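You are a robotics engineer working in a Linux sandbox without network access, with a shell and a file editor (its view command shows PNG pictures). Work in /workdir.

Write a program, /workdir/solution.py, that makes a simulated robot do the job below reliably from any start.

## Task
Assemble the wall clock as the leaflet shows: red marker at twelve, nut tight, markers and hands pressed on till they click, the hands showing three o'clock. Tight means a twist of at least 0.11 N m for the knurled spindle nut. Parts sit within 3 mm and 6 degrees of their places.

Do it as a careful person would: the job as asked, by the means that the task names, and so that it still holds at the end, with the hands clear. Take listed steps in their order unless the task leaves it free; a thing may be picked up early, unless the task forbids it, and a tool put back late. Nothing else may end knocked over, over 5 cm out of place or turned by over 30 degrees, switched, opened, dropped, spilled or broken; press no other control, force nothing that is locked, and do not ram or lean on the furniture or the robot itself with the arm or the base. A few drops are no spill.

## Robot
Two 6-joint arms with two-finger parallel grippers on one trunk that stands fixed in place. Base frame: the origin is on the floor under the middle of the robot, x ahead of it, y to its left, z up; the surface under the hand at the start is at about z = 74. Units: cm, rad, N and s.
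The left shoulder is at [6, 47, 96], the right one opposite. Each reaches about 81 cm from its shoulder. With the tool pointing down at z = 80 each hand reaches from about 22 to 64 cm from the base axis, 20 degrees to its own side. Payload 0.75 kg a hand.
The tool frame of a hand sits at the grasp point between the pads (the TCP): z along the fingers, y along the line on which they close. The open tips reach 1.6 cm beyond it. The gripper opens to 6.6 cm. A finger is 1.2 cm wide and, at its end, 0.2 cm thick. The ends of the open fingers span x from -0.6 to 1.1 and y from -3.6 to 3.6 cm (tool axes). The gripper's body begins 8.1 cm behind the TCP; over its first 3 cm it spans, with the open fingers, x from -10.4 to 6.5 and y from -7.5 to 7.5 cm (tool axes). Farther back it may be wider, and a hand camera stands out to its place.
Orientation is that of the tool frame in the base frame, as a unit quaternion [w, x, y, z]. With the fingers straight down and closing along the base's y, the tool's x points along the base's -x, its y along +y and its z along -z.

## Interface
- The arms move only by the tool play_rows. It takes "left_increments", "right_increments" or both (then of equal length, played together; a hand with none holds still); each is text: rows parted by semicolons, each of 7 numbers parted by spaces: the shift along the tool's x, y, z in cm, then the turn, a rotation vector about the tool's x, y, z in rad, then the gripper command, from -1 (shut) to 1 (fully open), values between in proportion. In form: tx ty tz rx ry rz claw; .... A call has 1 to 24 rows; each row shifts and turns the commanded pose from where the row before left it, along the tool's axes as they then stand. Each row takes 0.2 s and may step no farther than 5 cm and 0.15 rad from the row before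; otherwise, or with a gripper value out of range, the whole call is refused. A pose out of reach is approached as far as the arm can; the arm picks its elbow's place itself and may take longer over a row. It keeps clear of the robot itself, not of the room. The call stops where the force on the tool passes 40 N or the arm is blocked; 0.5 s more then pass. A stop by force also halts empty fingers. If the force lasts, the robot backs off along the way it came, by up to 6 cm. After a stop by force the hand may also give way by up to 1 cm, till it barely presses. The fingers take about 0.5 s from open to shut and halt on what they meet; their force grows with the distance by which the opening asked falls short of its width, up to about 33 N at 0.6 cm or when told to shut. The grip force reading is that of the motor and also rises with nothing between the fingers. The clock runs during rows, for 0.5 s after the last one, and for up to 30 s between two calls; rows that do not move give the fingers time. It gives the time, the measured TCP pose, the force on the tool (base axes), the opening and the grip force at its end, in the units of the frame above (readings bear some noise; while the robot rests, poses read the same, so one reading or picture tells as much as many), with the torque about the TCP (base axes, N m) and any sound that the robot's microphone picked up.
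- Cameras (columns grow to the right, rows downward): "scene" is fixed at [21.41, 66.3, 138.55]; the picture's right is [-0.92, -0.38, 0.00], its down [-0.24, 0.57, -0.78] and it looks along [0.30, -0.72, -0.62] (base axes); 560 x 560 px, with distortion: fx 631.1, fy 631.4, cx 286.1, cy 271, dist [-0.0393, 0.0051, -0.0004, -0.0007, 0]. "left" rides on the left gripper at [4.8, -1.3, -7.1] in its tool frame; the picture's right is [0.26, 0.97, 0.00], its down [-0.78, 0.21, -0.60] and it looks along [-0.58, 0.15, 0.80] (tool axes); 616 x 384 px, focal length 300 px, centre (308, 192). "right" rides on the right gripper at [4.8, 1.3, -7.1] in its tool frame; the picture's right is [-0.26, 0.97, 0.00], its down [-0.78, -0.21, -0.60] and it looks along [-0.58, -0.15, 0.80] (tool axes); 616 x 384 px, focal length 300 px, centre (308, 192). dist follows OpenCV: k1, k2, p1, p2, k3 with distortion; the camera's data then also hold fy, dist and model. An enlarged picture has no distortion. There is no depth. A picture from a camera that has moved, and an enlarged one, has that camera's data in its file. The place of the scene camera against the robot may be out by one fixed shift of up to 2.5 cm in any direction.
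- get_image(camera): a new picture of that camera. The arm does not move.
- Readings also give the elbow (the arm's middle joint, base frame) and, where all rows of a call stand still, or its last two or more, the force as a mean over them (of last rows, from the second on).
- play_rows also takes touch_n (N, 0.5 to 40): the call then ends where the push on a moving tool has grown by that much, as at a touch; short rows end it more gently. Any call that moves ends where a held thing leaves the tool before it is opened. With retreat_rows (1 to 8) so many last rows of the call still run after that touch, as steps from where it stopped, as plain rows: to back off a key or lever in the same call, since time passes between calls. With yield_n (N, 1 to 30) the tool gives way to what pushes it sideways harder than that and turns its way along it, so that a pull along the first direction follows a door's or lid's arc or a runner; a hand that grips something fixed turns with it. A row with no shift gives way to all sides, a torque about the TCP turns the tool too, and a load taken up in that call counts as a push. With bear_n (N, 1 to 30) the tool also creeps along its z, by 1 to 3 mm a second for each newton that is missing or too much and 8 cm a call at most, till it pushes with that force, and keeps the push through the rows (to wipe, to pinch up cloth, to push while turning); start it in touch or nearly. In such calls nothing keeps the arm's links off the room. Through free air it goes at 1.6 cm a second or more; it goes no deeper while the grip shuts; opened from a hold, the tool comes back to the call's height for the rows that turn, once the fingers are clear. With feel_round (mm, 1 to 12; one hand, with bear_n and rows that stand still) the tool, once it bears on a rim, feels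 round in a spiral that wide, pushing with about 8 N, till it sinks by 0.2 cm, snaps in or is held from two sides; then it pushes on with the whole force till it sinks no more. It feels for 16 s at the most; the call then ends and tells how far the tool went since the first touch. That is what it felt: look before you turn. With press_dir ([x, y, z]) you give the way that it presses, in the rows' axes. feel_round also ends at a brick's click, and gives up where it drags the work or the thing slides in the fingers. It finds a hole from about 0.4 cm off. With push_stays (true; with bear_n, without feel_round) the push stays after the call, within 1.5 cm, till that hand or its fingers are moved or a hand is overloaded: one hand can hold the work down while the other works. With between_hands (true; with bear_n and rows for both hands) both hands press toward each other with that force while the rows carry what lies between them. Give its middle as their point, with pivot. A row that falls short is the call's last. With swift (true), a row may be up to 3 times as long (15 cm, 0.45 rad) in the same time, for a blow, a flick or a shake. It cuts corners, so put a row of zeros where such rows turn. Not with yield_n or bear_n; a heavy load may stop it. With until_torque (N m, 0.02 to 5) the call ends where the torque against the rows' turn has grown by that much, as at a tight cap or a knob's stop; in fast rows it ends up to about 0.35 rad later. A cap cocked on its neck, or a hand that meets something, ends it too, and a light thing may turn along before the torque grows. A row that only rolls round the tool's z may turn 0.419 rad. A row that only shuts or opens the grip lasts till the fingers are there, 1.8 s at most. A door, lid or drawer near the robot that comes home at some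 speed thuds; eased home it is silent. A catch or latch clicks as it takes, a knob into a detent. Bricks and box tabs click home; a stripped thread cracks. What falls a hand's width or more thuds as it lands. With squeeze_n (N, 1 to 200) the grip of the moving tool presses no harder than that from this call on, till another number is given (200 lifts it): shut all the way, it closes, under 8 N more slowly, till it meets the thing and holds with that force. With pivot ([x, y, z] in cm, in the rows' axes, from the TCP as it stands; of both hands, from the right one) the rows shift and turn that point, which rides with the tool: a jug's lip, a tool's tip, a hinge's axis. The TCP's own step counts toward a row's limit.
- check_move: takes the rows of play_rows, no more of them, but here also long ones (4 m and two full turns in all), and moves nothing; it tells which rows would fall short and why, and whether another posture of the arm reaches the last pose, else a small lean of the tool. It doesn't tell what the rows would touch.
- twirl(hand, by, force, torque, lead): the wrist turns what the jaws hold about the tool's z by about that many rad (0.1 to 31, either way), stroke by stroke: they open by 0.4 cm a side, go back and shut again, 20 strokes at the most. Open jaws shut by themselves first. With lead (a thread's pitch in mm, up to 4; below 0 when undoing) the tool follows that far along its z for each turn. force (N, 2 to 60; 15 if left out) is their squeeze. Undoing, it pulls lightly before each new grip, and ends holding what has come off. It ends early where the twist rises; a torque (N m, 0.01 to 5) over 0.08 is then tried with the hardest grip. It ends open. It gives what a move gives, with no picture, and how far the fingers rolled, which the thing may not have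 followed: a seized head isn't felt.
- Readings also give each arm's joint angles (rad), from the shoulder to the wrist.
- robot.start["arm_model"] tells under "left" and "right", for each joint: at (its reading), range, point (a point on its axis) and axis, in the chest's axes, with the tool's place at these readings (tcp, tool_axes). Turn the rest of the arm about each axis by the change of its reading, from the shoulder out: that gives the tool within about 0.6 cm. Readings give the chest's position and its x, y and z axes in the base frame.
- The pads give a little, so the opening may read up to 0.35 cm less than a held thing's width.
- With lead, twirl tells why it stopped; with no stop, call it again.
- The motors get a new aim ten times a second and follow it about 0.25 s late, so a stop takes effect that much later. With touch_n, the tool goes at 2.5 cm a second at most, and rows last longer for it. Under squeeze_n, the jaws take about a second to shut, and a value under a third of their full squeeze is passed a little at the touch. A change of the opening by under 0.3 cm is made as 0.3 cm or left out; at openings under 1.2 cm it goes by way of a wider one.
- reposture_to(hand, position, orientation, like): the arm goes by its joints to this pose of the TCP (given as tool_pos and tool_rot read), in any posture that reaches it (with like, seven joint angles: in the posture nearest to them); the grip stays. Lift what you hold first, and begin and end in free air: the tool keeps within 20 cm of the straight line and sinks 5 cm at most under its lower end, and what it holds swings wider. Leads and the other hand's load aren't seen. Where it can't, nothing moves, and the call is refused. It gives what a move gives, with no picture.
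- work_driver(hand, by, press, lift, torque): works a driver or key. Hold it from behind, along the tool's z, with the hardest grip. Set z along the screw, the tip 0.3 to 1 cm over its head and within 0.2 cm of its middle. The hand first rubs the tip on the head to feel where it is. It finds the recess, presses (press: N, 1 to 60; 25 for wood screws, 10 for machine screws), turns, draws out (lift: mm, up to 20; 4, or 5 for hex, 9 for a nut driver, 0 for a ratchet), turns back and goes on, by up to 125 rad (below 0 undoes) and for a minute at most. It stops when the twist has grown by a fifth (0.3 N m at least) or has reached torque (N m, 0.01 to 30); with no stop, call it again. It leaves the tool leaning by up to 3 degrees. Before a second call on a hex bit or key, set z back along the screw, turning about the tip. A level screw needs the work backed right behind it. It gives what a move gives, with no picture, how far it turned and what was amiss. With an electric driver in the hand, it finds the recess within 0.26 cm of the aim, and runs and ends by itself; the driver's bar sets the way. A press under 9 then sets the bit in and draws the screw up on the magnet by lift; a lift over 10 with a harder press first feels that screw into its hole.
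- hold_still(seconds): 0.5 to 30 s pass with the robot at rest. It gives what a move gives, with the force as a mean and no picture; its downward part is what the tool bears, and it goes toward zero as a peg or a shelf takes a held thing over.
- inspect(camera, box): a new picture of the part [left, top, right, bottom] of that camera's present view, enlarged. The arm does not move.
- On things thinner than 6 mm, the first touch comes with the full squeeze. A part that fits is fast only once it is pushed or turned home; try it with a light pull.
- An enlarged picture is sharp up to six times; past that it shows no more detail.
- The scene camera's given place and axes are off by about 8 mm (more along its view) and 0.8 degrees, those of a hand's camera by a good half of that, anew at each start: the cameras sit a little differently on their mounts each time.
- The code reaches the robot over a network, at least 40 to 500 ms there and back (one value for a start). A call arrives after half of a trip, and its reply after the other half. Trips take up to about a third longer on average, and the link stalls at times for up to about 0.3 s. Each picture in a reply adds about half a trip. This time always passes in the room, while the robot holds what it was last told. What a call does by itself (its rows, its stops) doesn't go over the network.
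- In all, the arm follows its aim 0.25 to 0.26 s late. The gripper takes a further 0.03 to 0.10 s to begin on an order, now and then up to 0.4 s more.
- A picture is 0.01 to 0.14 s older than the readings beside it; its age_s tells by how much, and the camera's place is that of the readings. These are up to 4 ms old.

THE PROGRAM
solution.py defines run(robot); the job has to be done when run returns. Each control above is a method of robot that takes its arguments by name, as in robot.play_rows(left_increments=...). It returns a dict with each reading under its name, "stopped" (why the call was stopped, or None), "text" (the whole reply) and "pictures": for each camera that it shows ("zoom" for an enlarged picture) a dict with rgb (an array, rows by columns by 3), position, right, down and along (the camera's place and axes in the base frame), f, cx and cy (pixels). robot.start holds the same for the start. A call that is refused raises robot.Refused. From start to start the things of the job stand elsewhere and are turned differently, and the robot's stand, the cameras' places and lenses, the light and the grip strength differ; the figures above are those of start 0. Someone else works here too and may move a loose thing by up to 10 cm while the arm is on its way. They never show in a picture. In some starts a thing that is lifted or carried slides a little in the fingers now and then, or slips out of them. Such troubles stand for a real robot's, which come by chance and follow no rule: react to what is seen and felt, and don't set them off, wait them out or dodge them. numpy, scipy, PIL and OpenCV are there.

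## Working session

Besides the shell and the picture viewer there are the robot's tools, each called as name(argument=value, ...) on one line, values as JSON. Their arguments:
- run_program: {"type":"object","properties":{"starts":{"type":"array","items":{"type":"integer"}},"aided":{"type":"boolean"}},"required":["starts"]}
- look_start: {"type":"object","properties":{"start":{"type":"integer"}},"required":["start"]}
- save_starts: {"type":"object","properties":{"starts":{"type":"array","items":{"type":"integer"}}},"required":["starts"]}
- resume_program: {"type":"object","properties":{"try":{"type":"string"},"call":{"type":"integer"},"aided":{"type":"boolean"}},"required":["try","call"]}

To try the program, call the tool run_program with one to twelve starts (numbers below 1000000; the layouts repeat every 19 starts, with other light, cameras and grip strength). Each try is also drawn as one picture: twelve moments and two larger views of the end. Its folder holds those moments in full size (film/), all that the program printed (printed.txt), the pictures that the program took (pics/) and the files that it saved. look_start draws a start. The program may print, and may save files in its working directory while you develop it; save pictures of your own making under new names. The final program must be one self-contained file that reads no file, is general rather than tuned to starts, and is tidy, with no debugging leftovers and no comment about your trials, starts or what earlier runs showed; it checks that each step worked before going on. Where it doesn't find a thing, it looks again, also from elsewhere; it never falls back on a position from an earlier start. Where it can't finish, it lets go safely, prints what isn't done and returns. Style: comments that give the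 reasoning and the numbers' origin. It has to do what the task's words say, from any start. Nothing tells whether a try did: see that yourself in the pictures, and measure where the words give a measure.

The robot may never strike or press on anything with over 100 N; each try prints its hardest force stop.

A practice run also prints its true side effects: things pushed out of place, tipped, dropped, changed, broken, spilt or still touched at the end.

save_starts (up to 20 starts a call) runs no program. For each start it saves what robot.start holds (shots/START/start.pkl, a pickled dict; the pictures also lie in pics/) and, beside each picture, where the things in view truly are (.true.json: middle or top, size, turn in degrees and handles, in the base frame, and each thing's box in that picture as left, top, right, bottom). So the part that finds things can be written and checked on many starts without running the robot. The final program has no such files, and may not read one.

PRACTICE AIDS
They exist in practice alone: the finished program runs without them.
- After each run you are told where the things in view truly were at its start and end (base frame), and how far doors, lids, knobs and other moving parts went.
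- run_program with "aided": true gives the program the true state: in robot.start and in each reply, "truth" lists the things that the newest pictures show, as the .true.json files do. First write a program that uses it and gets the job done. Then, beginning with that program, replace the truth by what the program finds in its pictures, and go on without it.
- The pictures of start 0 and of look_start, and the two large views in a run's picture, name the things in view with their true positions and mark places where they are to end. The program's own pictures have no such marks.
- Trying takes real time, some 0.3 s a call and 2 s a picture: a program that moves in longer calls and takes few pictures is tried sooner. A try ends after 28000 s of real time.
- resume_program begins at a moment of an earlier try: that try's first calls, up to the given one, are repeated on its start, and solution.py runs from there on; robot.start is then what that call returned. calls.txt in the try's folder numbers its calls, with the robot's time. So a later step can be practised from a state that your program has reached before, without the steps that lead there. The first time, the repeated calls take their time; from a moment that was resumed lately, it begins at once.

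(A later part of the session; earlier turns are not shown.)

```bash
cd /workdir; cat dev/src/80_carry.py
```

```text
# --------------------------------------------------------------------------
# Handling one part
# --------------------------------------------------------------------------

# Markers and hands click at 15 to 25 N; at 40 N the robot stops by itself.
FIRM, GENTLE = (14, 18, 22, 25, 28, 31, 33, 33), (8, 10, 12, 12)
STROKE = 1.2                  # rad to each side, when turning the nut
# N m: the 0.11 that is asked for, up to 0.09 of the wrist's own friction, and a margin.
TIGHT = 0.25


class Load:
    """A part and the arm that handles it. `hold` is the grip's pose in the part's frame."""

    def __init__(self, cell, arm, part, hold):
        self.cell, self.arm, self.part, self.hold = cell, arm, part, hold
        self.width = part.grip_width(hold)
        self.planned, self.held = hold, False

    def in_grip(self, point):
        """A point of the part, in the grip frame."""
        return apply(inv(self.hold), point)

    def points(self):
        return self.in_grip(np.vstack(self.part.pieces))

    def pose(self):
        return self.arm.grip() @ inv(self.hold)

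    def lose(self, why):
        """Give up knowing where the part is; it may yet have dropped into its place."""
        cell, part, self.held = self.cell, self.part, False
        here = self.arm.grip()[:3, 3]
        if part.kind in SEATS and norm((here - cell.dial.pose[:3, 3])[:2]) < 4:
            part.place = SEATS[part.kind]
        if part.place is None:
            part.pose, cell.lost_at = None, here
        else:
            part.pose = cell.dial.pose @ part.place
        raise Trouble(why)

    def check(self):
        if self.arm.width < self.width - 0.5:
            self.lose("it slipped out of the fingers")

    def descend(self, grip, point, within=0.17):
        """Bring the open fingers down to a pose; False if they met something."""
        for height in (2.6, 1.2, 1.4):
            self.arm.slide(raised(grip, height))
            if not self.arm.lower(grip, point, within=within):
                return False
            # The shoulder may have jumped too far.
            if self.arm.height_over(grip, point) > -0.2:
                break
        return True

    def take(self):
        """Pick it up; False if, seen from close by, it can't be taken with this hold."""
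        cell, arm, part = self.cell, self.arm, self.part
        planned, room = Planner(cell, part).best(arm, self.hold, [part.pose])[1], TIGHTLY
        if planned is None:
            planned, room = Planner(cell, part, TIGHTLY).best(arm, self.hold, [part.pose])[1], BARELY
        arm.open_to(self.width + 2 * GAP)
        cell.travel(arm, raised(planned @ self.hold, HOVER))
        if not cell.see(part, arm.look(part.middle() + drum((max(3.0, part.width), 0)))):
            self.lose("it is no longer where it was")
        # Of the poses that look the same, keep to the one that was planned for.
        T = max(part.pose @ part.spins(), key=lambda T: np.trace(T[:3, :3].T @ planned[:3, :3]))
        grip = T @ self.hold
        planner = Planner(cell, part, room)
        if (norm(untwist(inv(planned) @ T)[3:]) > rad(25) or arm.spare(grip) < planner.spare
                or planner.crowding(grip, self.width + 2 * GAP) == np.inf):
            return False
        if not self.descend(grip, self.in_grip(part.middle(np.eye(4)))):
            self.lose("the fingers met something on their way down")
        arm.open_to(0)
        # The pads give by up to 0.35 cm.
        if not -0.4 < arm.width - self.width < 0.15:
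            self.lose(f"the fingers shut to {arm.width} cm")
        # It now sits where it lay, but midway between the fingers.
        self.hold, self.held = inv(T) @ arm.grip(), True
        across = self.in_grip(np.vstack(part.pieces if part.kind in MARKERS else part.pieces[:1]))[:, 1]
        self.hold = self.hold @ pose([0, (across.min() + across.max()) / 2, 0])
        if part.kind not in MARKERS and abs(T[2, 3] - cell.level - POST) < 0.4:
            cell.posts += [apply(inv(cell.board) @ T, piece) * [1, 1, 0] + UP * (POST + 0.5) for piece in part.pieces]
        part.pose = None
        arm.lift(3)
        self.check()
        return True

    def carry(self, T, height):
        """Bring it to `height` over the pose T."""
        self.cell.travel(self.arm, raised(T @ self.hold, height), self.points())
        self.check()

    def close_up(self, points, margin, frame):
        """A picture round some points of the part, with its camera given in `frame` (in the grip frame)."""
        arm, colour = self.arm, self.part.colour
        around = np.vstack([self.in_grip(points) + corner for corner in box(*[[-margin, margin]] * 3)])
        view = arm.look(apply(arm.grip(), around))
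        view.camera = inv(frame) @ arm.eye
        view.hidden = view.cover(fingers(arm.width), inv(frame), 3)
        if colour != "black":
            # Faces seen at a glancing angle are paler, but belong to the part all the same.
            view.maps[colour] = np.minimum(view.likeness(colour), 0.4)
        return view

    def measure(self):
        """See how it sits: it turns about the closing line and slides under quite small loads."""
        arm, part = self.arm, self.part
        # Work in a frame on the gripped spot with z along the line of sight:
        # that way one picture tells little, and the grasp itself tells more.
        spot = np.array([0, 0, -0.3])
        frame = pose(spot) @ turn(1, heading((spot - arm.eye[:3, 3])[[2, 0]]))
        inside = inv(self.hold @ frame)
        pieces = [apply(inside, piece) for piece in part.pieces]
        sights = [(self.close_up(part.middle(np.eye(4)), max(1.4, 0.6 * part.width), frame), pieces)]
        yaw, best = 5 if part.kind in HANDS else 1, (0, None)
        far = [turn(1, angle) for angle in (-80, -60, -40, 40, 60, 80)]
        if part.kind in HANDS:
            # A finger on the blade turns it about its hub.
            far += [inside @ turn(2, angle) @ inv(inside) for angle in range(-60, 61, 15)]
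        near = [turn(1, angle) for angle in (-20, 0, 20)]
        if part.kind == "round" and part.by_ends(self.hold):
            # That turn is then about its own axis: it can't be seen, and doesn't matter.
            near = far = []
        for starts, depth, spin in (([np.eye(4)], 0.02, 2), (near, 0.1, 10), (far, 0.1, 10)):
            if best[0] < 0.8:
                fits = [fit_outline(sights, part.colour, T, [0.2, 0.05, depth, yaw, spin, yaw],
                                    (30, 20, 10, 6, 4, 3, 2)) for T in starts]
                best = max([best] + [(outline_score(sights, part.colour, T), T) for T in fits], key=lambda fit: fit[0])
        score, T = best
        if score < LIKELY:
            return False
        if part.kind in HANDS:
            # It tips by up to 5 degrees between the pads, which only the blade's far end tells from a turn.
            sights.append((self.close_up(np.vstack(part.pieces[1:]), 0.4, frame), pieces))
        # Once the outline fits, its size tells the distance. Against where
        # pegs come to rest in their sockets, that comes out 0.05 cm long.
        T = fit_outline(sights, part.colour, T, [0.2, 0.01, 0.5, yaw, 3, yaw], (6, 4, 3, 2, 2))
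        self.hold = inv(frame @ raised(T, -0.05) @ inside)
        return True

    def release(self):
        self.arm.open_to(self.width + 2 * GAP, squeeze_n=200)
        self.held = False
        self.arm.lift(HOVER - 1)

    def set_down(self, T):
        """Lay it at the pose T, or one that looks the same."""
        T, hold = Planner(self.cell, self.part, BARELY).best(self.arm, self.hold, [T])[1], self.hold
        if T is None:
            raise Trouble("it can't be set down there as it is held")
        self.carry(T, HOVER)
        self.measure()
        if norm(untwist(inv(hold) @ self.hold)[3:]) > rad(15):
            raise Trouble("it has turned in the fingers")
        self.lay(T)

    def lay(self, T):
        arm, part = self.arm, self.part
        arm.slide(raised(T @ self.hold, 2))
        arm.lower(T @ self.hold, self.in_grip(part.middle(np.eye(4))), 0.03, 0.3)
        part.pose = shifted(T, (part.middle(self.pose()) - part.middle(T)) * [1, 1, 0])
        self.release()

    def abandon(self):
        """After a mishap: get clear, and set the part down if it is still in the fingers."""
        arm, planner = self.arm, Planner(self.cell, self.part, BARELY)
        if not self.held:
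            return self.release()
        arm.lift(3 if self.part.place is None else SPINDLE + 1.5)
        self.check()
        self.part.place = None
        self.measure()
        # If it has swung too far round for any place, the table will turn it back.
        for self.hold in (self.hold, self.planned):
            T = planner.haven(arm, self.hold)
            if T is not None:
                self.carry(T, HOVER)
                return self.lay(T)
        raise Trouble("there is no place to set it down")

    def enter(self, T, mouth):
        """Lower it to the pose T, which it begins to enter `mouth` cm higher; how high it stays."""
        arm = self.arm
        grip, lead = T @ self.hold, self.in_grip(-UP * PEG * (self.part.kind in MARKERS))
        arm.slide(raised(grip, mouth + 1.6))
        arm.lower(grip, lead, mouth + 0.5, 0.06)
        stalls, rest = 0, PROUD * (self.part.kind in MARKERS + HANDS)
        for _ in range(20):
            height = arm.height_over(grip, lead)
            if height < rest + 0.15 or stalls == 4:
                break
            if stalls or arm.force[2] > TOUCH:
                # It has met an edge. A light push with no side force lets the chamfers lead it in.
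                arm.push(12)
                stalls = 0 if arm.height_over(grip, lead) < height - 0.1 else stalls + 1
            else:
                arm.steer(grip, lead, max(height - 0.45, rest))
            self.check()
        return arm.height_over(grip, lead)

    def press(self, forces):
        """Push down with a rising force till it clicks, and then ease off."""
        arm = self.arm
        for force in forces:
            if arm.clicked or not arm.push(force):
                break
        self.ease()

    def ease(self):
        """Take the load off the joints, so that the hand doesn't lurch when it lets go."""
        arm = self.arm
        arm.play([forward(arm.shoulder, arm.posture() - 0.005 * SHOULDER)])

    def poke(self, height, forces):
        """Press with the fingertips on a part that stands `height` over its place."""
        cell, arm, part = self.cell, self.arm, self.part
        T = Planner(cell, part, BARELY).best(arm, self.hold, [part.pose])[1]
        # The tips pass on both sides of the spindle where it stands out.
        arm.open_to({"rosette": 2.0, "nut": 1.3, "hour hand": 0.75}.get(part.kind, 0))
        cell.travel(arm, raised(T @ self.hold, HOVER + height))
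        arm.slide(raised(T @ self.hold, 2 + height))
        arm.clicked = False
        arm.lower(T @ self.hold, np.zeros(3), height, 0.1)
        self.press(forces)
        arm.lift(HOVER - 1)

    def screw_down(self, height):
        """Run the nut down from `height` over its seat, and tighten it; True once it takes the twist.

        The robot's own twirl needs an upright tool, which the arm can't
        always hold this far out. So the last joint makes the strokes here.
        """
        cell, arm = self.cell, self.arm
        lowest, axis = self.part.pose @ self.hold, arm.roll_axis()
        # Tips that drag on the rosette shove the dial, and feel like a tight
        # nut. So they keep as high as the nut lets them, and go down with it.
        grip = raised(lowest, max(height - 0.2, 0))
        arm.open_to(self.width + 2 * GAP)
        cell.travel(arm, raised(grip, HOVER))
        if not self.descend(grip, axis, 0.08):
            raise Trouble("the fingers met something on their way down")
        start, seated = arm.posture()[5], False
        while not seated:
            if height < -0.3:
                raise Trouble("it turns and turns")
            arm.set_claw(0)
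            # Friction alone may end a stroke, so the nut's stop is felt for only in the last 2 mm.
            seated = not arm.roll(2 * STROKE, 0.4, squeeze_n=8, **({"until_torque": 0.07} if height < 0.2 else {}))
            self.check()
            height -= PITCH * (arm.posture()[5] - start) / (2 * np.pi)
            grip = raised(lowest, max(height - 0.2, 0))
            arm.set_claw(self.width + 2 * GAP)
            arm.roll(start - arm.command()[5], 0.4, squeeze_n=200)
            if arm.height_over(lowest, axis) < -0.28:
                arm.slide(raised(grip, 0.7))
            arm.lower(grip, axis, within=0.08)
        # The pads slip at 0.2 to 0.5 N m, which spares the thread.
        arm.open_to(0)
        firm = 0
        for _ in range(int(2 * STROKE / 0.08)):
            arm.roll(0.08, 0.1)
            firm += arm.twist > TIGHT
            if firm == 2 or arm.width < self.width - 0.3:
                break
        self.release()
        return firm == 2
```

```bash
cd /workdir; cat dev/src/85_job.py
```

```text
# --------------------------------------------------------------------------
# The job
# --------------------------------------------------------------------------

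SPARE_TRIES = 10              # mishaps that one step may have
HOME = 0.15                   # half of what an unpressed part stands proud; pictures tell 0.06 cm
NUT_HOME = 0.32               # brass on orange gives a poor edge: a seated nut reads up to 0.2 cm high
TRUE = 3                      # degrees that a hand may be off before it is pressed; half of what is allowed


class Job:
    """The leaflet's steps, each tried again after a mishap."""

    def __init__(self, robot):
        self.cell, self.load = Cell(robot), None
        self.unheard = 0          # parts taken to be caught, though no snap stands for them
        # A fit to a poor picture can also fail outright.
        self.mishaps = (Trouble, robot.Refused, ValueError, cv2.error)

    def assemble(self):
        self.cell.prepare()
        Survey(self.cell).search()
        if self.cell.board is None:
            raise Trouble("the board was not found")
        self.work()

    def work(self):
        """Go on with the first step that is not done, till none is left."""
        goes = Counter()
        while not all(part.done for part in self.cell.parts):
            kind = next(part.kind for part in self.cell.parts if not part.done)
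            parts = [part for part in self.cell.parts if part.kind == kind]
            goes[kind] += 1
            if goes[kind] > len(parts) + SPARE_TRIES:
                raise Trouble("too many mishaps in one step")
            try:
                self.let_go()
                self.fit(self.choose([part for part in parts if not part.done]))
            except self.mishaps as trouble:
                print(f"Trying again ({kind}): {trouble}")

    def let_go(self):
        if self.load is not None:
            self.load.abandon()
            self.load = None

    def leave(self):
        """Put down whatever is held, and take both hands clear."""
        for _ in range(3):
            with suppress(*self.mishaps):
                self.let_go()
        for arm in self.cell.arms:
            with suppress(*self.mishaps):
                if not arm.parked:
                    self.cell.park(arm)

    def choose(self, parts):
        """The part to fit next, after a search for any that has been lost."""
        cell = self.cell
        if cell.lost_at is not None or all(part.pose is None or part.tries > 1 for part in parts):
            Survey(cell).search(cell.lost_at)
            cell.lost_at = None
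        found = [part for part in parts if part.pose is not None]
        if not found:
            raise Trouble(f"the {parts[0].name} was not found")

        def effort(part):
            if part.place is not None:
                return -1
            # Lying markers fit into fewer sockets, so they get the first choice.
            return Planner(cell, part).plan(self.goals(part))[0] + 2 * part.tries + 0.5 * abs(part.pose[2, 2])

        return min(found, key=effort) if len(found) > 1 else found[0]

    def goals(self, part):
        """The poses that the part may be fitted at."""
        cell = self.cell
        if part.kind not in MARKERS:
            return [cell.dial.pose @ SEATS[part.kind]]
        hours = [SQUARE_HOURS[part.colour]] if part.kind == "square" else [h for h in range(12) if h % 3]
        others = [other.middle() for other in cell.parts if other is not part and other.pose is not None]
        sockets = [cell.dial.pose @ socket(hour) for hour in hours]
        return [T for T in sockets if all(norm(T[:3, 3] - other) > 2.2 for other in others)]

    def fit(self, part):
        part.tries += 1
        if part.place is None and part.kind not in HANDS:
            # If it was dropped, it may have landed in a place that is right for it.
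            for T in self.goals(part):
                if norm(part.middle() - part.middle(T)) < 0.6 and angle_between(part.pose[:3, 2], T[:3, 2]) < 15:
                    part.place = inv(self.cell.dial.pose) @ T
        if part.place is None:
            self.fetch(part)
            self.put_on(part)
        if not part.done:
            self.finish(part)
        self.load = None
        self.press_again(part)

    def move(self, part, arm, hold, stopover=None):
        """Take a part, and set it down again if a stopover is given."""
        self.load = Load(self.cell, arm, part, hold)
        if self.load.take():
            if stopover is None:
                return
            self.load.set_down(stopover)
        self.load = None

    def fetch(self, part):
        """Get the part in hand so that it can be fitted, setting it down on the way if need be."""
        for _ in range(7):
            self.move(*self.next_move(part))
            if self.load is not None:
                return
        raise Trouble("it could not be brought within reach")

    def next_move(self, part):
        """What to take, and how: the part, else a loose neighbour that is in its way, else the part with less room."""
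        cell, goals = self.cell, self.goals(part)
        cost, *move = Planner(cell, part).plan(goals)
        if cost == np.inf:
            loose = [other for other in cell.parts if other.pose is not None and other.place is None]
            near = sorted((other for other in loose if 0 < norm(other.middle() - part.middle()) < 9),
                          key=lambda other: norm(other.middle() - part.middle()))
            for other in near if Planner(cell, part, without=near).picks() else []:
                planner = Planner(cell, other)
                cost, *move = planner.aside(planner.picks())
                if cost < np.inf:
                    return other, *move
            cost, *move = Planner(cell, part, TIGHTLY).plan(goals)
        if cost == np.inf:
            # Perhaps it was misjudged; have it searched for afresh.
            cell.lost_at, part.pose = part.middle(), None
            raise Trouble("there is no room to take it")
        return part, *move

    def hover(self, part, height):
        """Hold the part over a place where it belongs; its pose in that place."""
        cell, load, refound = self.cell, self.load, False
        for _ in range(4):
            T = Planner(cell, part, BARELY).best(load.arm, load.hold, self.goals(part))[1]
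            if T is None:
                raise Trouble("it can't be fitted as it is held")
            place, grip = inv(cell.dial.pose) @ T, T @ load.hold
            load.carry(T, height)
            # Aslant over a socket at the rim, the camera may look past the dial.
            if not cell.follow_dial(load.arm.look()) and not refound:
                cell.refind_dial(load.arm, load.points())
                refound = True
            elif load.measure():
                change = untwist(inv(grip) @ cell.dial.pose @ place @ load.hold)
                if norm(change[:3]) < 0.7 and norm(change[3:]) < rad(5):
                    return cell.dial.pose @ place
        raise Trouble("it is not seen to sit still in the fingers")

    def put_on(self, part):
        """Put the held part in its socket or on the spindle, and press it if it is to click."""
        cell, load, arm = self.cell, self.load, self.load.arm
        clicks, above = part.kind in MARKERS + HANDS, NUT_TRAVEL * (part.kind == "nut")
        mouth = PEG if part.kind in MARKERS else SPINDLE - SEATS[part.kind][2, 3] - above
        # What the camera tells least well is how far off the part is. Pegs
        # and hubs find their way in more easily from the camera's side.
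        for doubt in np.array([0, -0.15, 0.2, 0]) - 0.08 * clicks:
            T = self.hover(part, above + mouth + 3.5)
            sight = (T - arm.camera())[:3, 3] * [1, 1, 0]
            part.place, arm.clicked = inv(cell.dial.pose) @ T, False
            height = load.enter(shifted(T, above * UP + doubt * sight / norm(sight)), mouth)
            # Rosette and nut slide on by themselves once they are well on the spindle.
            if height < (PROUD + 0.3 if clicks else mouth - 0.6) and self.points_right(part, T):
                break
            arm.lift(mouth - height + 2.5)
            load.check()
            part.place = None
        else:
            raise Trouble("it would not go in")
        load.press(FIRM if clicks else ())
        part.pose = T
        load.release()
        part.clicked = clicks and arm.clicked
        part.done = part.clicked and part.kind in MARKERS

    def points_right(self, part, T):
        """A hand clicks on at any angle, so see that it has not turned in the fingers on its way down."""
        load = self.load
        if part.kind not in HANDS or load.arm.clicked or not load.measure():
            return True
        return abs(heading((inv(T) @ load.pose())[:2, 0])) < TRUE

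    def gauge(self, part):
        """How high over its place the part stands, and by how many degrees it is turned."""
        cell = self.cell
        arms = sorted(cell.arms, key=lambda arm: arm.parked)
        spots = [(arm, grip) for arm in arms for grip in cell.viewpoints(arm, part.middle(), [17], [5, 20], 18)[:9:4]]
        for arm, grip in spots[:4]:
            arm.open_to(FULL_WIDTH)
            cell.travel(arm, grip)
            view = arm.look()
            if not cell.follow_dial(view):
                continue
            T = part.pose
            if part.kind in HANDS and not part.clicked:
                # Loose on the spindle, it may point any way.
                T = max((T @ turn(2, yaw) for yaw in range(0, 360, 3)),
                        key=lambda T: align(view, part.pieces, part.colour, raised(T, 2 * PROUD))[0])
            view = arm.look(np.vstack([part.points(T) + UP * z for z in (-1, 3)]))
            score, T = max((part.fit(view, raised(T, z), [0.03, 0.03, 0.3, 0.5, 0.5, 10])
                            for z in np.arange(0, 0.5 if part.kind in MARKERS else SPINDLE - part.place[2, 3], 0.35)),
                           key=lambda fit: fit[0])
            if score > LIKELY:
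                off = inv(part.pose) @ T
                return off[2, 3], heading(off[:2, 0])
        if part.clicked and part.kind in HANDS:
            return 0.0, 0.0
        cell.lost_at, part.pose, part.place = part.middle(), None, None
        part.clicked = part.done = False
        raise Trouble("it is not in its place")

    def finish(self, part):
        """See how a part sits in its place, and bring it home."""
        self.load = None
        height, turned = self.gauge(part)
        if part.kind in HANDS and not part.clicked and abs(turned) > TRUE:
            part.pose, part.place = raised(part.pose, height) @ turn(2, turned), None
            raise Trouble("it points the wrong way")
        if part.kind in HANDS and abs(turned) > 2 * TRUE:
            # Once it has clicked it is locked, and is not to be forced round.
            part.fault = f"{turned:.0f} degrees off"
        if part.kind == "nut" and height < NUT_TRAVEL + NUT_HOME:
            self.load = self.nut_hold(part)
            tight = self.load.screw_down(height)
            self.load = None
            part.done = tight and self.gauge(part)[0] < NUT_HOME
        elif part.kind == "rosette" and height < HOME or part.clicked:
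            part.done = True
        else:
            clicked = self.poke(part, height)
            part.clicked = part.kind in MARKERS + HANDS and (clicked or self.gauge(part)[0] < HOME)

    def poke(self, part, height):
        """Press with the fingertips on a part that stands `height` over its place; True if it clicks."""
        # Only the lowest edge of the slanting tips touches, so that goes over the middle.
        holds = [(pose(UP * part.height) @ pointing(yaw, tilt) @ pose([-0.45, 0, 0]), 0.01 * tilt)
                 for tilt in (10, 25, 40) for yaw in (range(0, 360, 30) if part.kind in HANDS else [0])]
        ways = Planner(self.cell, part, BARELY).ways([part.pose], holds)
        if not ways:
            raise Trouble("there is no room to press it")
        _, arm, hold = ways[0]
        self.load = Load(self.cell, arm, part, hold)
        self.load.poke(height, FIRM if part.kind in MARKERS + HANDS else GENTLE)
        self.load = None
        return arm.clicked

    def press_again(self, part):
        """If fewer catches hold, by the sounds, than parts have clicked, press those round this part again.

        A part that has popped out of its catch looks just as it did before.
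        """
        fitted = [other for other in self.cell.parts if other.clicked and other.place is not None]

        def unheard():
            return len(fitted) - sum(arm.catches for arm in self.cell.arms)

        if part.pose is not None:
            for other in sorted(fitted, key=lambda other: norm(other.middle() - part.middle()))[:4]:
                # The minute hand covers the hour hand.
                if unheard() > self.unheard and (other is part or other.kind in MARKERS):
                    self.poke(other, self.gauge(other)[0])
            self.unheard = unheard()

    def nut_hold(self, nut):
        """The nearer arm, with its last joint's axis through the nut and as upright as its reach allows."""
        arm = min(self.cell.arms, key=lambda arm: norm(nut.middle() - arm.shoulder))
        outward = heading(apply(inv(nut.pose), arm.shoulder)) + 180
        for tilt in range(0, 11, 2):
            # At this height the pads have the nut all along its travel, and clear the rosette.
            hold = pose(UP * 0.85) @ pointing(outward, tilt) @ turn(2, -deg(STROKE)) @ pose(-arm.roll_axis())
            if arm.joints(nut.pose @ hold)[2] > 0.78:
                break
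        return Load(self.cell, arm, nut, hold)


def run(robot):
    job = Job(robot)
    try:
        job.assemble()
    except job.mishaps as trouble:
        print(f"Giving up: {trouble}")
    job.leave()
    left = [f"{part.name} {part.fault}".strip() for part in job.cell.parts if part.fault or not part.done]
    print("Not done: " + ", ".join(left) if left else "The clock is assembled and shows three o'clock.")
```

```bash
cd /workdir; cat dev/src/55_parts.py; cat dev/src/50_dial.py
```

```text
# --------------------------------------------------------------------------
# The parts: how they can lie, how they are told apart, how they are held
# --------------------------------------------------------------------------

MARKERS, HANDS = ("round", "square"), ("hour hand", "minute hand")
# Slack in a fit. One picture tells height and tilt poorly, so these are left
# free only for a part that fits no way of resting: it leans on something.
RESTING, LEANING = [0.5, 0.5, 0.03, 0.5, 0.5, 20], [0.5, 0.5, 0.6, 25, 25, 20]


class Part:
    """A part, and where it is (None while that is not known)."""

    def __init__(self, kind, colour):
        self.kind, self.colour = kind, colour
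        self.name = f"{colour} {kind}" + " marker" * (kind in MARKERS)
        self.pieces = SHAPES[kind]
        self.width, self.height = np.ptp(self.pieces[0], axis=0)[1:]
        self.pose = None
        self.place = None         # in the dial's frame, once it has been put there
        self.clicked, self.done, self.tries, self.fault = False, False, 0, ""

    def middle(self, T=None):
        """The middle of the head, disc or hub."""
        return apply(self.pose if T is None else T, UP * self.height / 2)

    def points(self, T=None):
        return apply(self.pose if T is None else T, np.vstack(self.pieces))

    def slabs(self):
        return [bounds(apply(self.pose, piece)) for piece in self.pieces]

    def lying(self, floor, yaw):
        """Its pose when it lies by itself with its middle over the point `floor`."""
        if self.kind not in MARKERS:
            return pose(floor) @ turn(2, yaw)
        return (pose(floor + UP * self.width / 2) @ turn(2, yaw) @ turn(1, 90)
                @ pose(-UP * self.height / 2))

    def ends(self):
        """How a marker stands on a floor: on its peg (it takes a tilt of 11 degrees to topple), or on its head."""
        return [pose(UP * PEG), pose(UP * self.height) @ turn(0, 180)]

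    def spins(self):
        """The turns about its axis that leave it looking the same."""
        step = 360 if self.kind in HANDS else 90 if self.kind == "square" else 15
        return np.array([turn(2, angle) for angle in range(0, 360, step)])

    def holds(self, cramped=False):
        """The ways to hold it: grip pose in its frame, and what each is worth less."""
        beyond = pose(UP * 0.3)           # the tips pass the gripped spot by this much
        if self.kind in MARKERS and cramped:
            # Against a wall: off its middle, askew, or with one finger passing it closely.
            grips = ([pose(UP * z) @ pointing(0, side * tilt) for z in (0.25, 1.2)
                      for tilt in (55, 70, 85, 100, 125) for side in (-1, 1)]
                     + [pose([x, 0, 0.2]) @ turn(0, side) @ turn(1, tilt)
                        for side in (-90, 90) for x in (-0.4, 0.4) for tilt in (-25, 0, 25)])
            return [(grip @ turn(2, skew) @ pose([0, y, 0.3]), 0.9 + 2 * abs(y) + 0.03 * abs(skew))
                    for grip in grips for y, skew in ((0, 0), (-0.22, 0), (0.22, 0), (0, -18), (0, 18))]
        if self.kind in MARKERS:
            # A lying marker is stood up by taking it aslant and setting it
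            # down aslant, the two slants making 90 degrees. The wider angles
            # only shift it or tip it off its head, and a hold between head
            # and peg's end only shifts it.
            sides = (20, 30, 40, 46, 50, 54, 70, 90, 110, 130, 140, 160, 180, -40, -70, -90, -110, -130, -140, -160)
            return ([(pose(UP * (0.92 if abs(tilt) < 120 else 0.48)) @ pointing(0, tilt) @ beyond, 0.0)
                     for tilt in sides]
                    + [(pose(UP * 0.2) @ turn(0, side) @ turn(1, tilt) @ beyond, 0.6)
                       for side in (-90, 90) for tilt in (-50, -40, -25, 0, 25, 40, 50)])
        holds = []
        for yaw in range(0, 360, 15) if self.kind in HANDS else [0]:
            # Unless the tips pass on both sides of a hand's blade they stay over it, on just 3 mm of the hub.
            high = self.kind in HANDS and abs(wrap(yaw, 180)) > 15
            # Past 50 degrees the camera sees it edge on, which tells less.
            for tilt in (-20, 0, 10, 20, 30, 38, 46, 52):
                z = (0.43 if high else 0.2) + 0.3 * np.cos(rad(tilt)) + 0.5 * abs(np.sin(rad(tilt)))
                holds.append((pose(UP * z) @ pointing(yaw, tilt) @ beyond, 1.5 * high + 0.5 * (tilt > 50)))
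        return holds

    @staticmethod
    def by_ends(hold):
        return abs(hold[2, 1]) > 0.7

    def grip_width(self, hold):
        """How wide it is between the fingers."""
        return np.ptp(np.vstack(self.pieces)[:, 2]) if self.by_ends(hold) else self.width

    def fit(self, view, T, slack, reaches=(20, 10, 6, 4, 3, 2)):
        """The outline score and its pose, as this view shows it near T."""
        sights = [(view, self.pieces)]
        T = fit_outline(sights, self.colour, T, slack, reaches)
        if self.kind == "round" and abs(T[2, 2]) < 0.7:
            # Its roll can't be seen; keep y level, as the fingers will close along it.
            T = T @ turn(2, heading(T[2, :2]) + 180)
        return outline_score(sights, self.colour, T), T

    def resting(self, view, uv, levels, supports):
        """All the poses in which it could rest under pixel `uv`."""
        step = 6 if self.kind in HANDS else 15 if self.kind in MARKERS else 360
        for name, level in levels.items():
            floor = view.on_plane(uv, pose(UP * (level + self.height / 2)))[0] + UP * level
            low, high = (ground(floor, supports, margin) for margin in (-1, 1))
            if self.kind not in MARKERS and name == "post" or min(abs(level - low), abs(level - high)) < 0.2:
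                yield from (self.lying(floor, yaw) for yaw in range(0, 360, step))
                if self.kind in MARKERS:
                    # It may stand in a rack's hole, loose in a socket, or on its peg or its head.
                    for end in [np.eye(4)] if name == "rack" else self.ends() + [pose(UP * PROUD)] * (name == "dial"):
                        floor = view.on_plane(uv, pose(UP * (level + self.middle(end)[2])))[0] + UP * level
                        yield from (pose(floor) @ turn(2, yaw) @ end
                                    for yaw in (range(0, 90, step) if self.kind == "square" else [0]))

    def recognise(self, view, poses, supports, slack=RESTING):
        """The score and pose of the best fit that starts from one of these poses."""
        def merit(fit):
            # It can't be sunk into anything, and no marker is up on a post. In
            # doubt take it to be the higher: the hand then stays clear of it.
            score, T = fit
            sunk = max(-0.2 - clearance(apply(T, self.pieces[0]), supports), 0)
            aloft = self.points(T)[:, 2].min() > ground(self.middle(T), supports, 0.2) + 0.4
            return score - 0.3 * sunk - 0.1 * (aloft and self.kind in MARKERS) + 0.04 * T[2, 3]

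        rough = sorted((align(view, self.pieces, self.colour, T) for T in poses), key=merit, reverse=True)
        return max((self.fit(view, T, slack) for _, T in rough[:6]), default=(0, None), key=merit)


def disc(size):
    return cv2.getStructuringElement(cv2.MORPH_ELLIPSE, (int(size) | 1, int(size) | 1))


def spots(view, colour, width, level):
    """Points at `level` where there is a patch of this colour, about `width` across."""
    plane, half, scale = pose([*view.camera[:2, 3], level]), 32, 8
    like, valid = view.flat(plane, half, scale, view.likeness(colour))
    # Drop what is under 1.1 cm across (holes, blades, chips) or over 6 cm.
    like = cv2.morphologyEx(cv2.GaussianBlur(like, (0, 0), 1.5), cv2.MORPH_OPEN, disc(1.1 * scale))
    like -= cv2.morphologyEx(like, cv2.MORPH_OPEN, disc(6 * scale))
    like = cv2.filter2D(like, -1, disc(width * scale) / disc(width * scale).sum())
    # The parts stand out by 0.45 or more, mostly by 0.7.
    peaks = (like == cv2.dilate(like, disc(2.4 * scale))) & (like > 0.4)
    v, u = np.nonzero(peaks & (cv2.erode(valid, disc(3 * scale)) > 0))
    return apply(plane, np.c_[u / scale - half, half - v / scale, 0 * u])
# --------------------------------------------------------------------------
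# The dial
# --------------------------------------------------------------------------

SQUARE_HOURS = {"blue": 9, "green": 6, "yellow": 3, "red": 12}      # as the leaflet shows

# Where the parts on the spindle sit when fitted, in the dial's frame.
SEATS = {"rosette": np.eye(4), "nut": pose(UP * 0.8),
         "hour hand": pose(UP * 1.9) @ turn(2, -90), "minute hand": pose(UP * 2.9)}
SPINDLE = 3.7
NUT_TRAVEL, PITCH = 0.7, 0.125        # the nut meets its thread this far over its seat; cm a turn


def socket(hour):
    """A socket's mouth in the dial's frame: z up from the face, x toward twelve."""
    return turn(2, -30 * hour) @ pose([SOCKET_RING, 0, 0])


def fit_points(view, points, uv, T):
    """The pose near T at which these points fall on these pixels, and their misses."""
    def misses(x):
        return (view.project(apply(T @ twist(x), points)) - uv).ravel()
    fit = least_squares(misses, np.zeros(6), loss="soft_l1", f_scale=0.5, x_scale=[1, 1, 1, 0.1, 0.1, 0.1])
    return T @ twist(fit.x), norm(fit.fun.reshape(-1, 2), axis=1)


def dark_spots(view):
    """Middles of the compact dark spots that lie on a bright ground."""
    bright = view.rgb.max(2).astype(np.float32)
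    white = np.percentile(bright, 97)
    size = int(view.f * 0.15) | 1
    ground = cv2.morphologyEx(cv2.GaussianBlur(bright, (0, 0), 1), cv2.MORPH_CLOSE, np.ones((size, size)))
    dark = ((bright < 0.6 * ground) & (ground > 0.7 * white)).astype(np.uint8)
    spots = []
    for contour in cv2.findContours(dark, cv2.RETR_LIST, cv2.CHAIN_APPROX_NONE)[0]:
        hull = cv2.convexHull(contour)
        m = cv2.moments(hull)
        if m["m00"] > 25 and cv2.contourArea(contour) > 0.85 * m["m00"] and view.shows(hull[:, 0]).all():
            spots.append([m["m10"] / m["m00"], m["m01"] / m["m00"]])
    return np.array(spots).reshape(-1, 2)


def find_sockets(view, level):
    """The dial's pose, but for whole hours, from its ring of empty sockets."""
    uv = dark_spots(view)
    if len(uv) < 8:
        return None, 0
    spots = view.on_plane(uv, pose(UP * level))
    ring = np.array([socket(hour)[:3, 3] for hour in range(12)])
    best = (0, None, None)
    # Try each pair of spots as neighbours (4.7 cm apart) or as next but one (9 cm).
    for a in spots:
        for b in spots:
            for hour in (1, 2):
                side = ring[hour] - ring[0]
                if abs(norm(b - a) / norm(side) - 1) < 0.2:
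                    R = turn(2, heading(b - a) - heading(side))
                    scale = norm(b - a) / norm(side)
                    T = pose(a - apply(R, scale * ring[0])) @ R
                    gaps = norm(apply(T, scale * ring)[:, None] - spots, axis=2)
                    score = np.maximum(1.5 - gaps.min(1), 0).sum()
                    if score > best[0]:
                        best = (score, raised(T, level), gaps)
    _, T, gaps = best
    if T is None or (gaps.min(1) < 1.5).sum() < 7:
        return None, 0
    hours, nearest = np.flatnonzero(gaps.min(1) < 1.5), gaps.argmin(1)
    for _ in range(3):
        T, misses = fit_points(view, ring[hours], uv[nearest[hours]], T)
        gaps = norm(view.project(apply(T, ring))[:, None] - uv, axis=2)
        hours, nearest = np.flatnonzero(gaps.min(1) < view.f / 200), gaps.argmin(1)
        if len(hours) < 7:
            return None, 0
    return T, len(hours)


class Dial:
    """The dial, known again by its terrazzo pattern once markers fill its sockets."""

    HALF, SCALE = 12, 20          # the map spans 24 cm at 0.5 mm a pixel

    def __init__(self, view, T):
        # Numerals stand 6.4 cm out, at the quarters only. All are of one
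        # height, so the two figures of "12" spread the widest.
        flat, valid = view.flat(T, self.HALF, self.SCALE)
        bright = flat.max(2)
        y, x = np.nonzero((bright < 0.68 * np.median(bright[100:-100, 100:-100])) & (valid > 0))
        spots = self.from_map(np.c_[x, y])
        ink = [spots[norm(spots - socket(hour)[:3, 3] * 6.4 / SOCKET_RING, axis=1) < 1.4]
               for hour in range(12)]
        quarters = max((range(k, 12, 3) for k in range(3)), key=lambda hours: min(len(ink[h]) for h in hours))
        if min(len(ink[hour]) for hour in quarters) < 60:
            raise Trouble("the numerals are not all in view")
        *_, (second, _), (widest, twelve) = sorted((ink[hour].var(0).sum(), hour) for hour in quarters)
        if widest < 1.25 * second:
            raise Trouble("no numeral is clearly the twelve")
        self.pose = T @ turn(2, -30 * twelve)
        self.points, self.looks = self.features(view, self.pose, DIAL_RADIUS - 0.5)

    def from_map(self, uv, half=HALF):
        uv = np.reshape(uv, (-1, 2)) / self.SCALE
        return np.c_[uv[:, 0] - half, half - uv[:, 1], np.zeros(len(uv))]

    def features(self, view, T, radius):
        half = int(radius) + 2
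        flat, valid = view.flat(T, half, self.SCALE)
        # The chips are pale; each one's darkest colour channel shows it best.
        keys, looks = cv2.SIFT_create(contrastThreshold=0.02, enable_precise_upscale=True).detectAndCompute(
            flat.min(2), cv2.erode(valid, np.ones((7, 7))))
        if not keys:
            return np.zeros((0, 3)), None
        points = self.from_map([key.pt for key in keys], half)
        inside = norm(points, axis=1) < radius
        return points[inside], looks[inside]

    def locate(self, view, least=20):
        """The dial's pose by at `least` so many chips in this view, or None."""
        T = self.pose
        # First search wide, as it may have been moved; then lay the picture
        # on the pose found, where the pattern has its true shape.
        for radius, miss in ((DIAL_RADIUS + 6, 0.6), (DIAL_RADIUS, 0.15)):
            points, looks = self.features(view, T, radius)
            if len(points) < least:
                return None
            pairs = np.array([(a.trainIdx, a.queryIdx) for a, b in
                              cv2.BFMatcher().knnMatch(looks, self.looks, k=2)
                              if a.distance < 0.8 * b.distance]).reshape(-1, 2)
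            if len(pairs) < least:
                return None
            known, seen = self.points[pairs[:, 0]], points[pairs[:, 1]]
            mapping, agree = cv2.findHomography(known[:, :2], seen[:, :2], cv2.RANSAC, miss)
            if mapping is None or agree.sum() < least:
                return None
            agree = agree[:, 0] > 0
            uv = view.project(apply(T, seen[agree]))
            (x, y), spin = self.rigid(known[agree], seen[agree])
            T, misses = fit_points(view, known[agree], uv, T @ pose([x, y, 0]) @ turn(2, spin))
        return T if np.median(misses) < view.f / 200 else None

    @staticmethod
    def rigid(a, b):
        a, b = a[:, 0] + 1j * a[:, 1], b[:, 0] + 1j * b[:, 1]
        spin = np.angle(np.vdot(a - a.mean(), b - b.mean()))
        shift = b.mean() - a.mean() * np.exp(1j * spin)
        return (shift.real, shift.imag), deg(spin)
```

```bash
cd /workdir; cat /tmp/hh.py; cat /tmp/hg.py; cat dev/probe.py; cat dev/src/20_shapes.py
```

```text
import sys; sys.path.insert(0,'/workdir/dev')
from show import *
for d in sorted(glob.glob('/workdir/runs/04[3-5]_*/')):
    for l in open(d+'log.txt'):
        if 'FIT' in l and 'hand try 1' in l:
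            j=pickle.load(open(d+'job_%s.pkl'%l.split()[0],'rb')); c=j.cell
            p=[p for p in c.parts if not p.done][0]; p.tries=1
            if p.pose is None: continue
            cost,arm,hold,stop=Planner(c,p).plan(j.goals(p))
            f=lambda hold:'yaw %4d tilt %3d'%(wrap(heading(hold[:2,1])-90),deg(np.arcsin(np.cross(hold[:3,1],UP)@hold[:3,2])))
            print(d[14:-1],p.kind[0],'%.2f'%cost,arm.side[0],f(hold),'stop' if stop is not None else '    ','picks:',[('%.2f'%w[0],w[1].side[0],f(w[2])) for w in Planner(c,p).picks()[:1]])
import sys; sys.path.insert(0,'/workdir/dev')
from show import *
for d in sorted(glob.glob('/workdir/runs/04[1-8]_*/')):
    if not os.path.exists(d+'pics.pkl'): continue
    L=open(d+'trace.txt').read().split('\n'); P=pickle.load(open(d+'pics.pkl','rb'))
    for i,l in enumerate(L):
        if l.startswith('#') and ' move ' in l and ' hand ' in l:
            seg=[]
            for m in L[i+1:]:
                if m.startswith('#') and (' move ' in m or 'FIT' in m): break
                seg.append(m)
            k=[k for k,m in enumerate(seg) if m.startswith('#') and ' down ' in m]
            if not k or 'open_to' not in seg[k[0]+1]: continue
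            o=seg[k[0]+1]; n=int(o.split()[0]); ih=[m for m in seg if 'inhand' in m]
            hp=[x for x in P if x[1]=='hand' and n<x[0]<n+12]
            yaw=wrap(heading(inv(hp[0][4])[:2,1])-90) if hp else 999
            if abs(wrap(yaw,180))<20: continue
            H=inv(hp[0][4]) if hp else np.eye(4)
            print(d[14:-1],l.split()[3][0],'yaw %4d'%yaw,'hold',l.split('hold')[1].split()[0],'down',re.findall(r'\[.*?\]',seg[k[0]])[0],'mv',o.split('| mv')[1].split('|')[0].split(),o[o.index('q2'):],'tip z %.2f'%H[2,3],re.findall(r'\[.*?\]',ih[0])[0] if ih else '')
"""Development harness: runs the job of dev/clock.py with logging."""
import sys,os,pickle,time,copy,builtins,traceback,json,glob; sys.path.insert(0,'/workdir/dev')
import clock
from clock import *
np.set_printoptions(precision=2,suppress=True,linewidth=200)
class S: t=0; n=0; log=None; trace=None; score=0; fit=None; truth={}; job=None; pics=[]; pushes=[]; npic=0
def dump(o,name): pickle.dump(o,open(name,'wb'))
def log(*a):
    if S.log: print('%4d %6.1f'%(S.n,S.t),*a,file=S.log,flush=True); print('#',*a,file=S.trace)
def txt(r): return [l for l in r['text'].split('\n') if not l.startswith(('left','right','time','chest')) and l.strip()]
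def ints(v): return ' '.join('%d'%x for x in np.round(v))
def true_things(s):
    T={}
    for f in glob.glob(f'/workdir/shots/{s%19}/pics/*.true.json'):
        for t in json.load(open(f))['things']: T[(t['name'],tuple(t['centre']))]=t
    return list(T.values())
class Spy:
    def __init__(s,r,n=0): s.r=r; s.start=r.start; s.Refused=r.Refused; S.n=n
    def __getattr__(s,k):
        f=getattr(s.r,k)
        def g(**a):
            S.n+=1
            try: r=f(**a)
            except s.Refused as e: log('REFUSED',k,e); raise
            S.t=r.get('time',S.t)
            if r.get('truth') and r.get('pictures'): S.truth=r['truth']
            h=re.findall('heard: .*',r['text'])
            if h: log('   HEARD',h)
            if k=='play_rows':
                ex=[l for l in txt(r) if 'heard' not in l and 'so far' not in l and 'torque grew' not in l]
                if ex: log('   TEXT',ex)
            return r
        return g
def wrap_method(cls,name):
    def deco(f):
        old=getattr(cls,name); setattr(cls,name,lambda self,*a,**k:f(old,self,*a,**k))
    return deco
_os=clock.outline_score
def _score(*a): S.score=_os(*a); return S.score
clock.outline_score=_score
_ls=clock.least_squares
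def _lsq(*a,**k): S.fit=_ls(*a,**k); return S.fit
clock.least_squares=_lsq
def _print(*a): log('!!',*a); builtins.print('%d'%S.n,*a)
clock.print=_print
def near_truth(part,T=None):
    T=part.pose if T is None else T
    P=np.vstack(part.pieces); m=apply(T,(P.min(0)+P.max(0))/2); key=part.kind.split()[0]
    ts=[t for t in S.truth if key in t['name'] or key=='minute' and 'long' in t['name']]
    if not ts: return 'no truth'
    t=min(ts,key=lambda t:norm(t['centre']-m)); return 'vs truth [%s] tilt %d/%d'%(ints((m-t['centre'])*10),angle_between(T[:3,2],UP),t['tilt'])
def keep(tag,view,pieces,T):
    v=copy.copy(view); v.maps={}; S.pics.append((S.n,tag,v,pieces,T))
@wrap_method(Arm,'play')
def _(old,a,aims,**k):
    q0=a.command(); p0=a.tool[:3,3].copy(); a0=a.aim[:3,3].copy(); r=old(a,aims,**k); qc=a.command(); f=lambda v:' '.join('%4d'%x for x in np.round(v))
    if S.trace: print('%4d %s %-7s'%(S.n,a.side[0],sys._getframe(2).f_code.co_name[:7]),'cmd',f((a.aim[:3,3]-a0)*10),'| mv',f((a.tool[:3,3]-p0)*10),'| dqc',f((qc-q0)[:5]*1e3),'| lag',f((qc-a.posture())*1e3),'| F',f(a.force),'q2 %.2f z %.2f w %.2f tq %.2f'%(qc[2],a.grip()[2,3],a.width,a.twist),'snap'*('snap' in a.reply['text']),file=S.trace,flush=True)
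    return r
@wrap_method(Arm,'find_fingers')
def _(old,a): r=old(a); log('fingers',a.side,r,'%.2f'%S.score); return r
@wrap_method(Cell,'calibrate')
def _(old,c):
    r=old(c); m=norm(S.fit.fun[:-30].reshape(-1,6),axis=1) if len(S.fit.x)==36 else np.zeros(1)
    log('calibrate',r,len(m),'median %.1f'%np.median(m),np.sort(m)[-3:],'dial',c.dial.pose[:3,3],'tilt %.1f'%angle_between(c.dial.pose[:3,2],UP)); return r
@wrap_method(Cell,'follow_dial')
def _(old,c,v,*k):
    b=c.dial.pose; r=old(c,v,*k); d=untwist(inv(b)@c.dial.pose)
    if (not r and sys._getframe(2).f_code.co_name!='photograph') or norm(d[:3])>0.2 or deg(norm(d[3:]))>1: log('   dial',r,ints(d[:3]*10),deg(d[3:]).round(1))
    return r
@wrap_method(Survey,'search')
def _(old,s,near=None):
    miss=s.missing(); log('search',near,[p.name for p in miss] if len(miss)<16 else 'all'); r=old(s,near); log('searched',r,len(s.eyes),'views')
    now=S.truth
    if len(miss)==16: S.truth=true_things(int(os.getcwd().split('start')[-1]))
    for p in miss:
        if p.pose is None: log('   MISSING',p.name)
        else: log('   %-21s'%p.name,p.middle().round(1),near_truth(p))
    S.truth=now; return r
@wrap_method(Cell,"see")
def _(old,c,p,v):
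    b=p.pose; r=old(c,p,v)
    if sys._getframe(2).f_code.co_name=='take':
        log('   see',r,'moved',ints((p.middle()-p.middle(b))*10),'%.2f'%_os([(v,p.pieces)],p.colour,p.pose),near_truth(p)); keep('see',v,p.pieces,p.pose)
    return r
@wrap_method(Job,'move')
def _(old,j,p,a,hold,stop=None):
    log('  move',p.name,a.side,'from',p.middle().round(1),'tilt %d'%angle_between(p.pose[:3,2],UP),'hold %d'%(angle_between(hold[:3,2],-UP)*np.sign(hold[0,2]+1e-9)),'' if stop is None else 'stopover %s tilt %d'%(stop[:3,3].round(1),angle_between(stop[:3,2],UP)))
    return old(j,p,a,hold,stop)
@wrap_method(Load,'descend')
def _(old,l,G,pt,*k):
    n=S.n; r=old(l,G,pt,*k); a=l.arm; log('   down',r,((apply(a.grip(),pt)-apply(G,pt))*10).round(1),'F',ints(a.force),'calls',S.n-n,'q2 %.2f'%a.posture()[2]); return r
@wrap_method(Arm,'look')
def _(old,a,*k): S.view=old(a,*k); return S.view
@wrap_method(Load,'measure')
def _(old,l):
    h=l.hold; r=old(l); D=inv(l.hold)@h; v=copy.copy(S.view); v.camera=l.arm.eye; m=l.part.middle(np.eye(4))
    log('   inhand',r,((apply(inv(l.hold),m)-apply(inv(h),m))*10).round(1),deg(untwist(D)[3:]).round(1),'%.2f'%_os([(v,l.part.pieces)],l.part.colour,inv(l.hold)),'w',l.arm.width); keep('hand',v,l.part.pieces,inv(l.hold)); return r
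@wrap_method(Arm,'push')
def _(old,a,f): r=old(a,f); S.pushes.append(f); return r
@wrap_method(Load,'enter')
def _(old,l,T,mouth):
    S.pushes=[]; n=S.n; r=old(l,T,mouth); a=l.arm; pt=l.in_grip(-UP*PEG*(l.part.kind in MARKERS)); G=T@l.hold
    log('   enter',((apply(a.grip(),pt)-apply(G,pt))*10).round(1),'F',ints(a.force),'pushes',len(S.pushes),'calls',S.n-n,'q2 %.2f q4 %.2f'%tuple(a.posture()[[2,4]]),'tilt %d'%angle_between(a.grip()[:3,2],-UP),'hour %.0f'%(-heading((inv(l.cell.dial.pose)@T)[:2,3])/30%12)); return r
@wrap_method(Load,'press')
def _(old,l,forces):
    S.pushes=[]; z=l.arm.grip()[2,3]; r=old(l,forces)
    if forces: log('   press',l.arm.clicked,S.pushes[-1:],'sank %.1f'%((z-l.arm.grip()[2,3])*10))
    return r
@wrap_method(Load,'screw_down')
def _(old,l,h):
    n=S.n; r=old(l,h); log('   screw',r,'calls',S.n-n); return r
@wrap_method(Job,'gauge')
def _(old,j,p):
    T=p.pose
    try: r=old(j,p)
    finally: keep('gauge',S.view,p.pieces,T if p.pose is None else p.pose)
    log('   gauge',np.round(r,2),near_truth(p)); return r
@wrap_method(Job,'fit')
def _(old,j,p):
    save(j,'job_%d.pkl'%S.n); log('FIT',p.name,'try',p.tries+1); return old(j,p)
def save(j,name):
    c=j.cell; r=c.robot; m=j.mishaps; c.robot=j.mishaps=None
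    for a in c.arms: a.robot=None
    dump(j,name); c.robot=r; j.mishaps=m
    for a in c.arms: a.robot=r
def load(robot,path):
    st=pickle.load(open('/workdir/shots/0/start.pkl','rb')); now=robot.start
    robot.start={**st,**now,'pictures':st['pictures']}
    j=pickle.load(open(path,'rb')); j.cell.robot=robot; j.mishaps=(Trouble,robot.Refused); j.__dict__.setdefault('unheard',0)
    for a in j.cell.arms: a.robot=robot
    for p in j.cell.parts: p.__dict__.setdefault('fault','')
    return j
def job(robot,resume=None,tweak=None):
    S.log=open('log.txt','w'); S.trace=open('trace.txt','w'); t0=time.time(); c0=time.process_time()
    robot=Spy(robot,int(resume.split('_')[-1][:-4]) if resume else 0)
    try:
        if resume:
            j=load(robot,resume)
            if tweak: tweak(j,robot)
            try:
                j.work()
            except j.mishaps as e: _print('Giving up',e)
            j.leave(); _print('left',[p.name for p in j.cell.parts if not p.done])
        else: clock.run(robot)
    except Exception: traceback.print_exc(file=sys.stdout); log(traceback.format_exc())
    dump(S.pics,'pics.pkl'); builtins.print('calls',S.n,'robot s',S.t,'real %.0f cpu %.0f rss %d'%(time.time()-t0,time.process_time()-c0,__import__('resource').getrusage(0).ru_maxrss/1000))
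# --------------------------------------------------------------------------
# Shapes, as convex pieces; all measured in enlarged pictures
# --------------------------------------------------------------------------

DIAL_RADIUS, DIAL_HEIGHT, SOCKET_RING = 11.0, 2.6, 9.0
PEG = 1.0                     # the length of a marker's peg
PROUD = 0.3                   # markers and hands rest this high over their seats till they are pressed

# Hue (degrees from red) and saturation of the parts under white light.
HUES = {"red": (0, 0.75), "orange": (22, 0.68), "brass": (41, 0.53), "yellow": (49, 0.65),
        "green": (128, 0.43), "teal": (178, 0.5), "blue": (-135, 0.62), "wood": (34, 0.18)}
EDGE = 0.15                   # a clear edge: this fall in likeness within two pixels
# Outline scores from which a shape counts as seen: anywhere, and where it is expected.
SURE, LIKELY = 0.68, 0.52


def block(*rings):
    """Points of a convex square piece, from (half width, z) rings."""
    return np.vstack([box([-half, half], [-half, half], [z]) for half, z in rings])


def blade(*stations):
    """Points of a clock hand's blade, from (x, half width) stations."""
    return np.vstack([box([x], [-half, half], [0.1, 0.25]) for x, half in stations])


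# A marker's origin is under its head, that of the others under the middle of
# the hole; z is up when fitted, and the hands point along x.
SHAPES = {
    "round": [drum((0.75, 0), (0.8, 0.05), (0.8, 1.25), (0.65, 1.4)),
              drum((0.3, -1.0), (0.39, -0.9), (0.39, 0))],
    "square": [block((0.8, 0), (0.9, 0.1), (0.9, 1.33), (0.83, 1.4)),
               block((0.4, -1.0), (0.49, -0.9), (0.49, 0))],
    "rosette": [drum((2.2, 0), (2.2, 0.7), (2.1, 0.8))],
    "nut": [drum((1.1, 0), (1.18, 0.08), (1.18, 0.83), (1.06, 0.95))],
    "hour hand": [drum((0.7, 0), (0.7, 0.9)), blade((0, 0.46), (4.2, 0.3), (5.0, 0.01)),
                  blade((-1.9, 0.35), (0, 0.35))],
    "minute hand": [drum((0.7, 0), (0.7, 1.1), (0.6, 1.2)), blade((0, 0.36), (6.8, 0.24), (7.6, 0.01)),
                    blade((-2.0, 0.27), (0, 0.27))],
}


def fingers(width, length=3.0):
    """The fingers' last cm in the grip frame (origin between the very tips)."""
    bulge = 0.19 if length <= 3 else 0.34
    return [np.vstack([box([-0.5, 0.5], side * (width / 2 + np.array([-0.01, 0.16])), [0]),
                       box([-0.5 - 0.353 * length, 0.5 + bulge * length],
                           side * (width / 2 + np.array([0.097 * length, 0.16 + 0.452 * length])),
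                           [-length])]) for side in (-1, 1)]


def skin(corners_a, corners_b, step):
    """Points `step` apart over the faces of a piece that tapers from one outline to another."""
    def ring(corners):
        return np.vstack([np.linspace(a, b, int(norm(b - a) / step) + 1, endpoint=False)
                          for a, b in zip(corners, np.roll(corners, -1, 0))])
    rings = int(norm(corners_b - corners_a, axis=1).max() / step) + 2
    return np.vstack([ring(corners) for corners in np.linspace(corners_a, corners_b, rings)])


def bar(outline, half, step=1.2):
    """The skin of a bar along y, from its outline in x and z."""
    return skin(*(np.array([[x, y, z] for x, z in outline]) for y in (-half, half)), step)


# The gripper's bulk, measured in the scene camera's pictures: the camera, the
# fingers' rail, the block that stands out opposite the camera, and the wrist.
BODY = np.vstack([bar([(3.4, -8.0), (5.2, -8.6), (6.2, -9.8), (4.6, -11)], 3.5),
                  bar([(2.7, -9), (-2.2, -9), (-2.2, -12), (2.7, -12)], 7.5, 2),
                  bar([(-2.2, -9.6), (-10.7, -11.1), (-12.3, -13.7), (-8, -15.8)], 2.3),
                  bar([(4, -17), (-4, -17), (-4, -26), (4, -26)], 4, 4)])
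FINGER = np.vstack([skin(*fingers(0)[1].reshape(2, 4, 3)[:, [0, 1, 3, 2]], 0.3),
                    skin(*np.array([[[x, y, z] for x, y in ((x0, y0), (x0, y1), (x1, y1), (x1, y0))]
                                    for x0, x1, y0, y1, z in ((-1.6, 1.1, 0.3, 1.5, -3),
                                                              (-3.1, 2.7, 0.6, 2.9, -6.7))]), 0.7)])


def finger_skin(width):
    one = FINGER + [0, width / 2, 0]
    return np.vstack([one, one * [1, -1, 1]])
```

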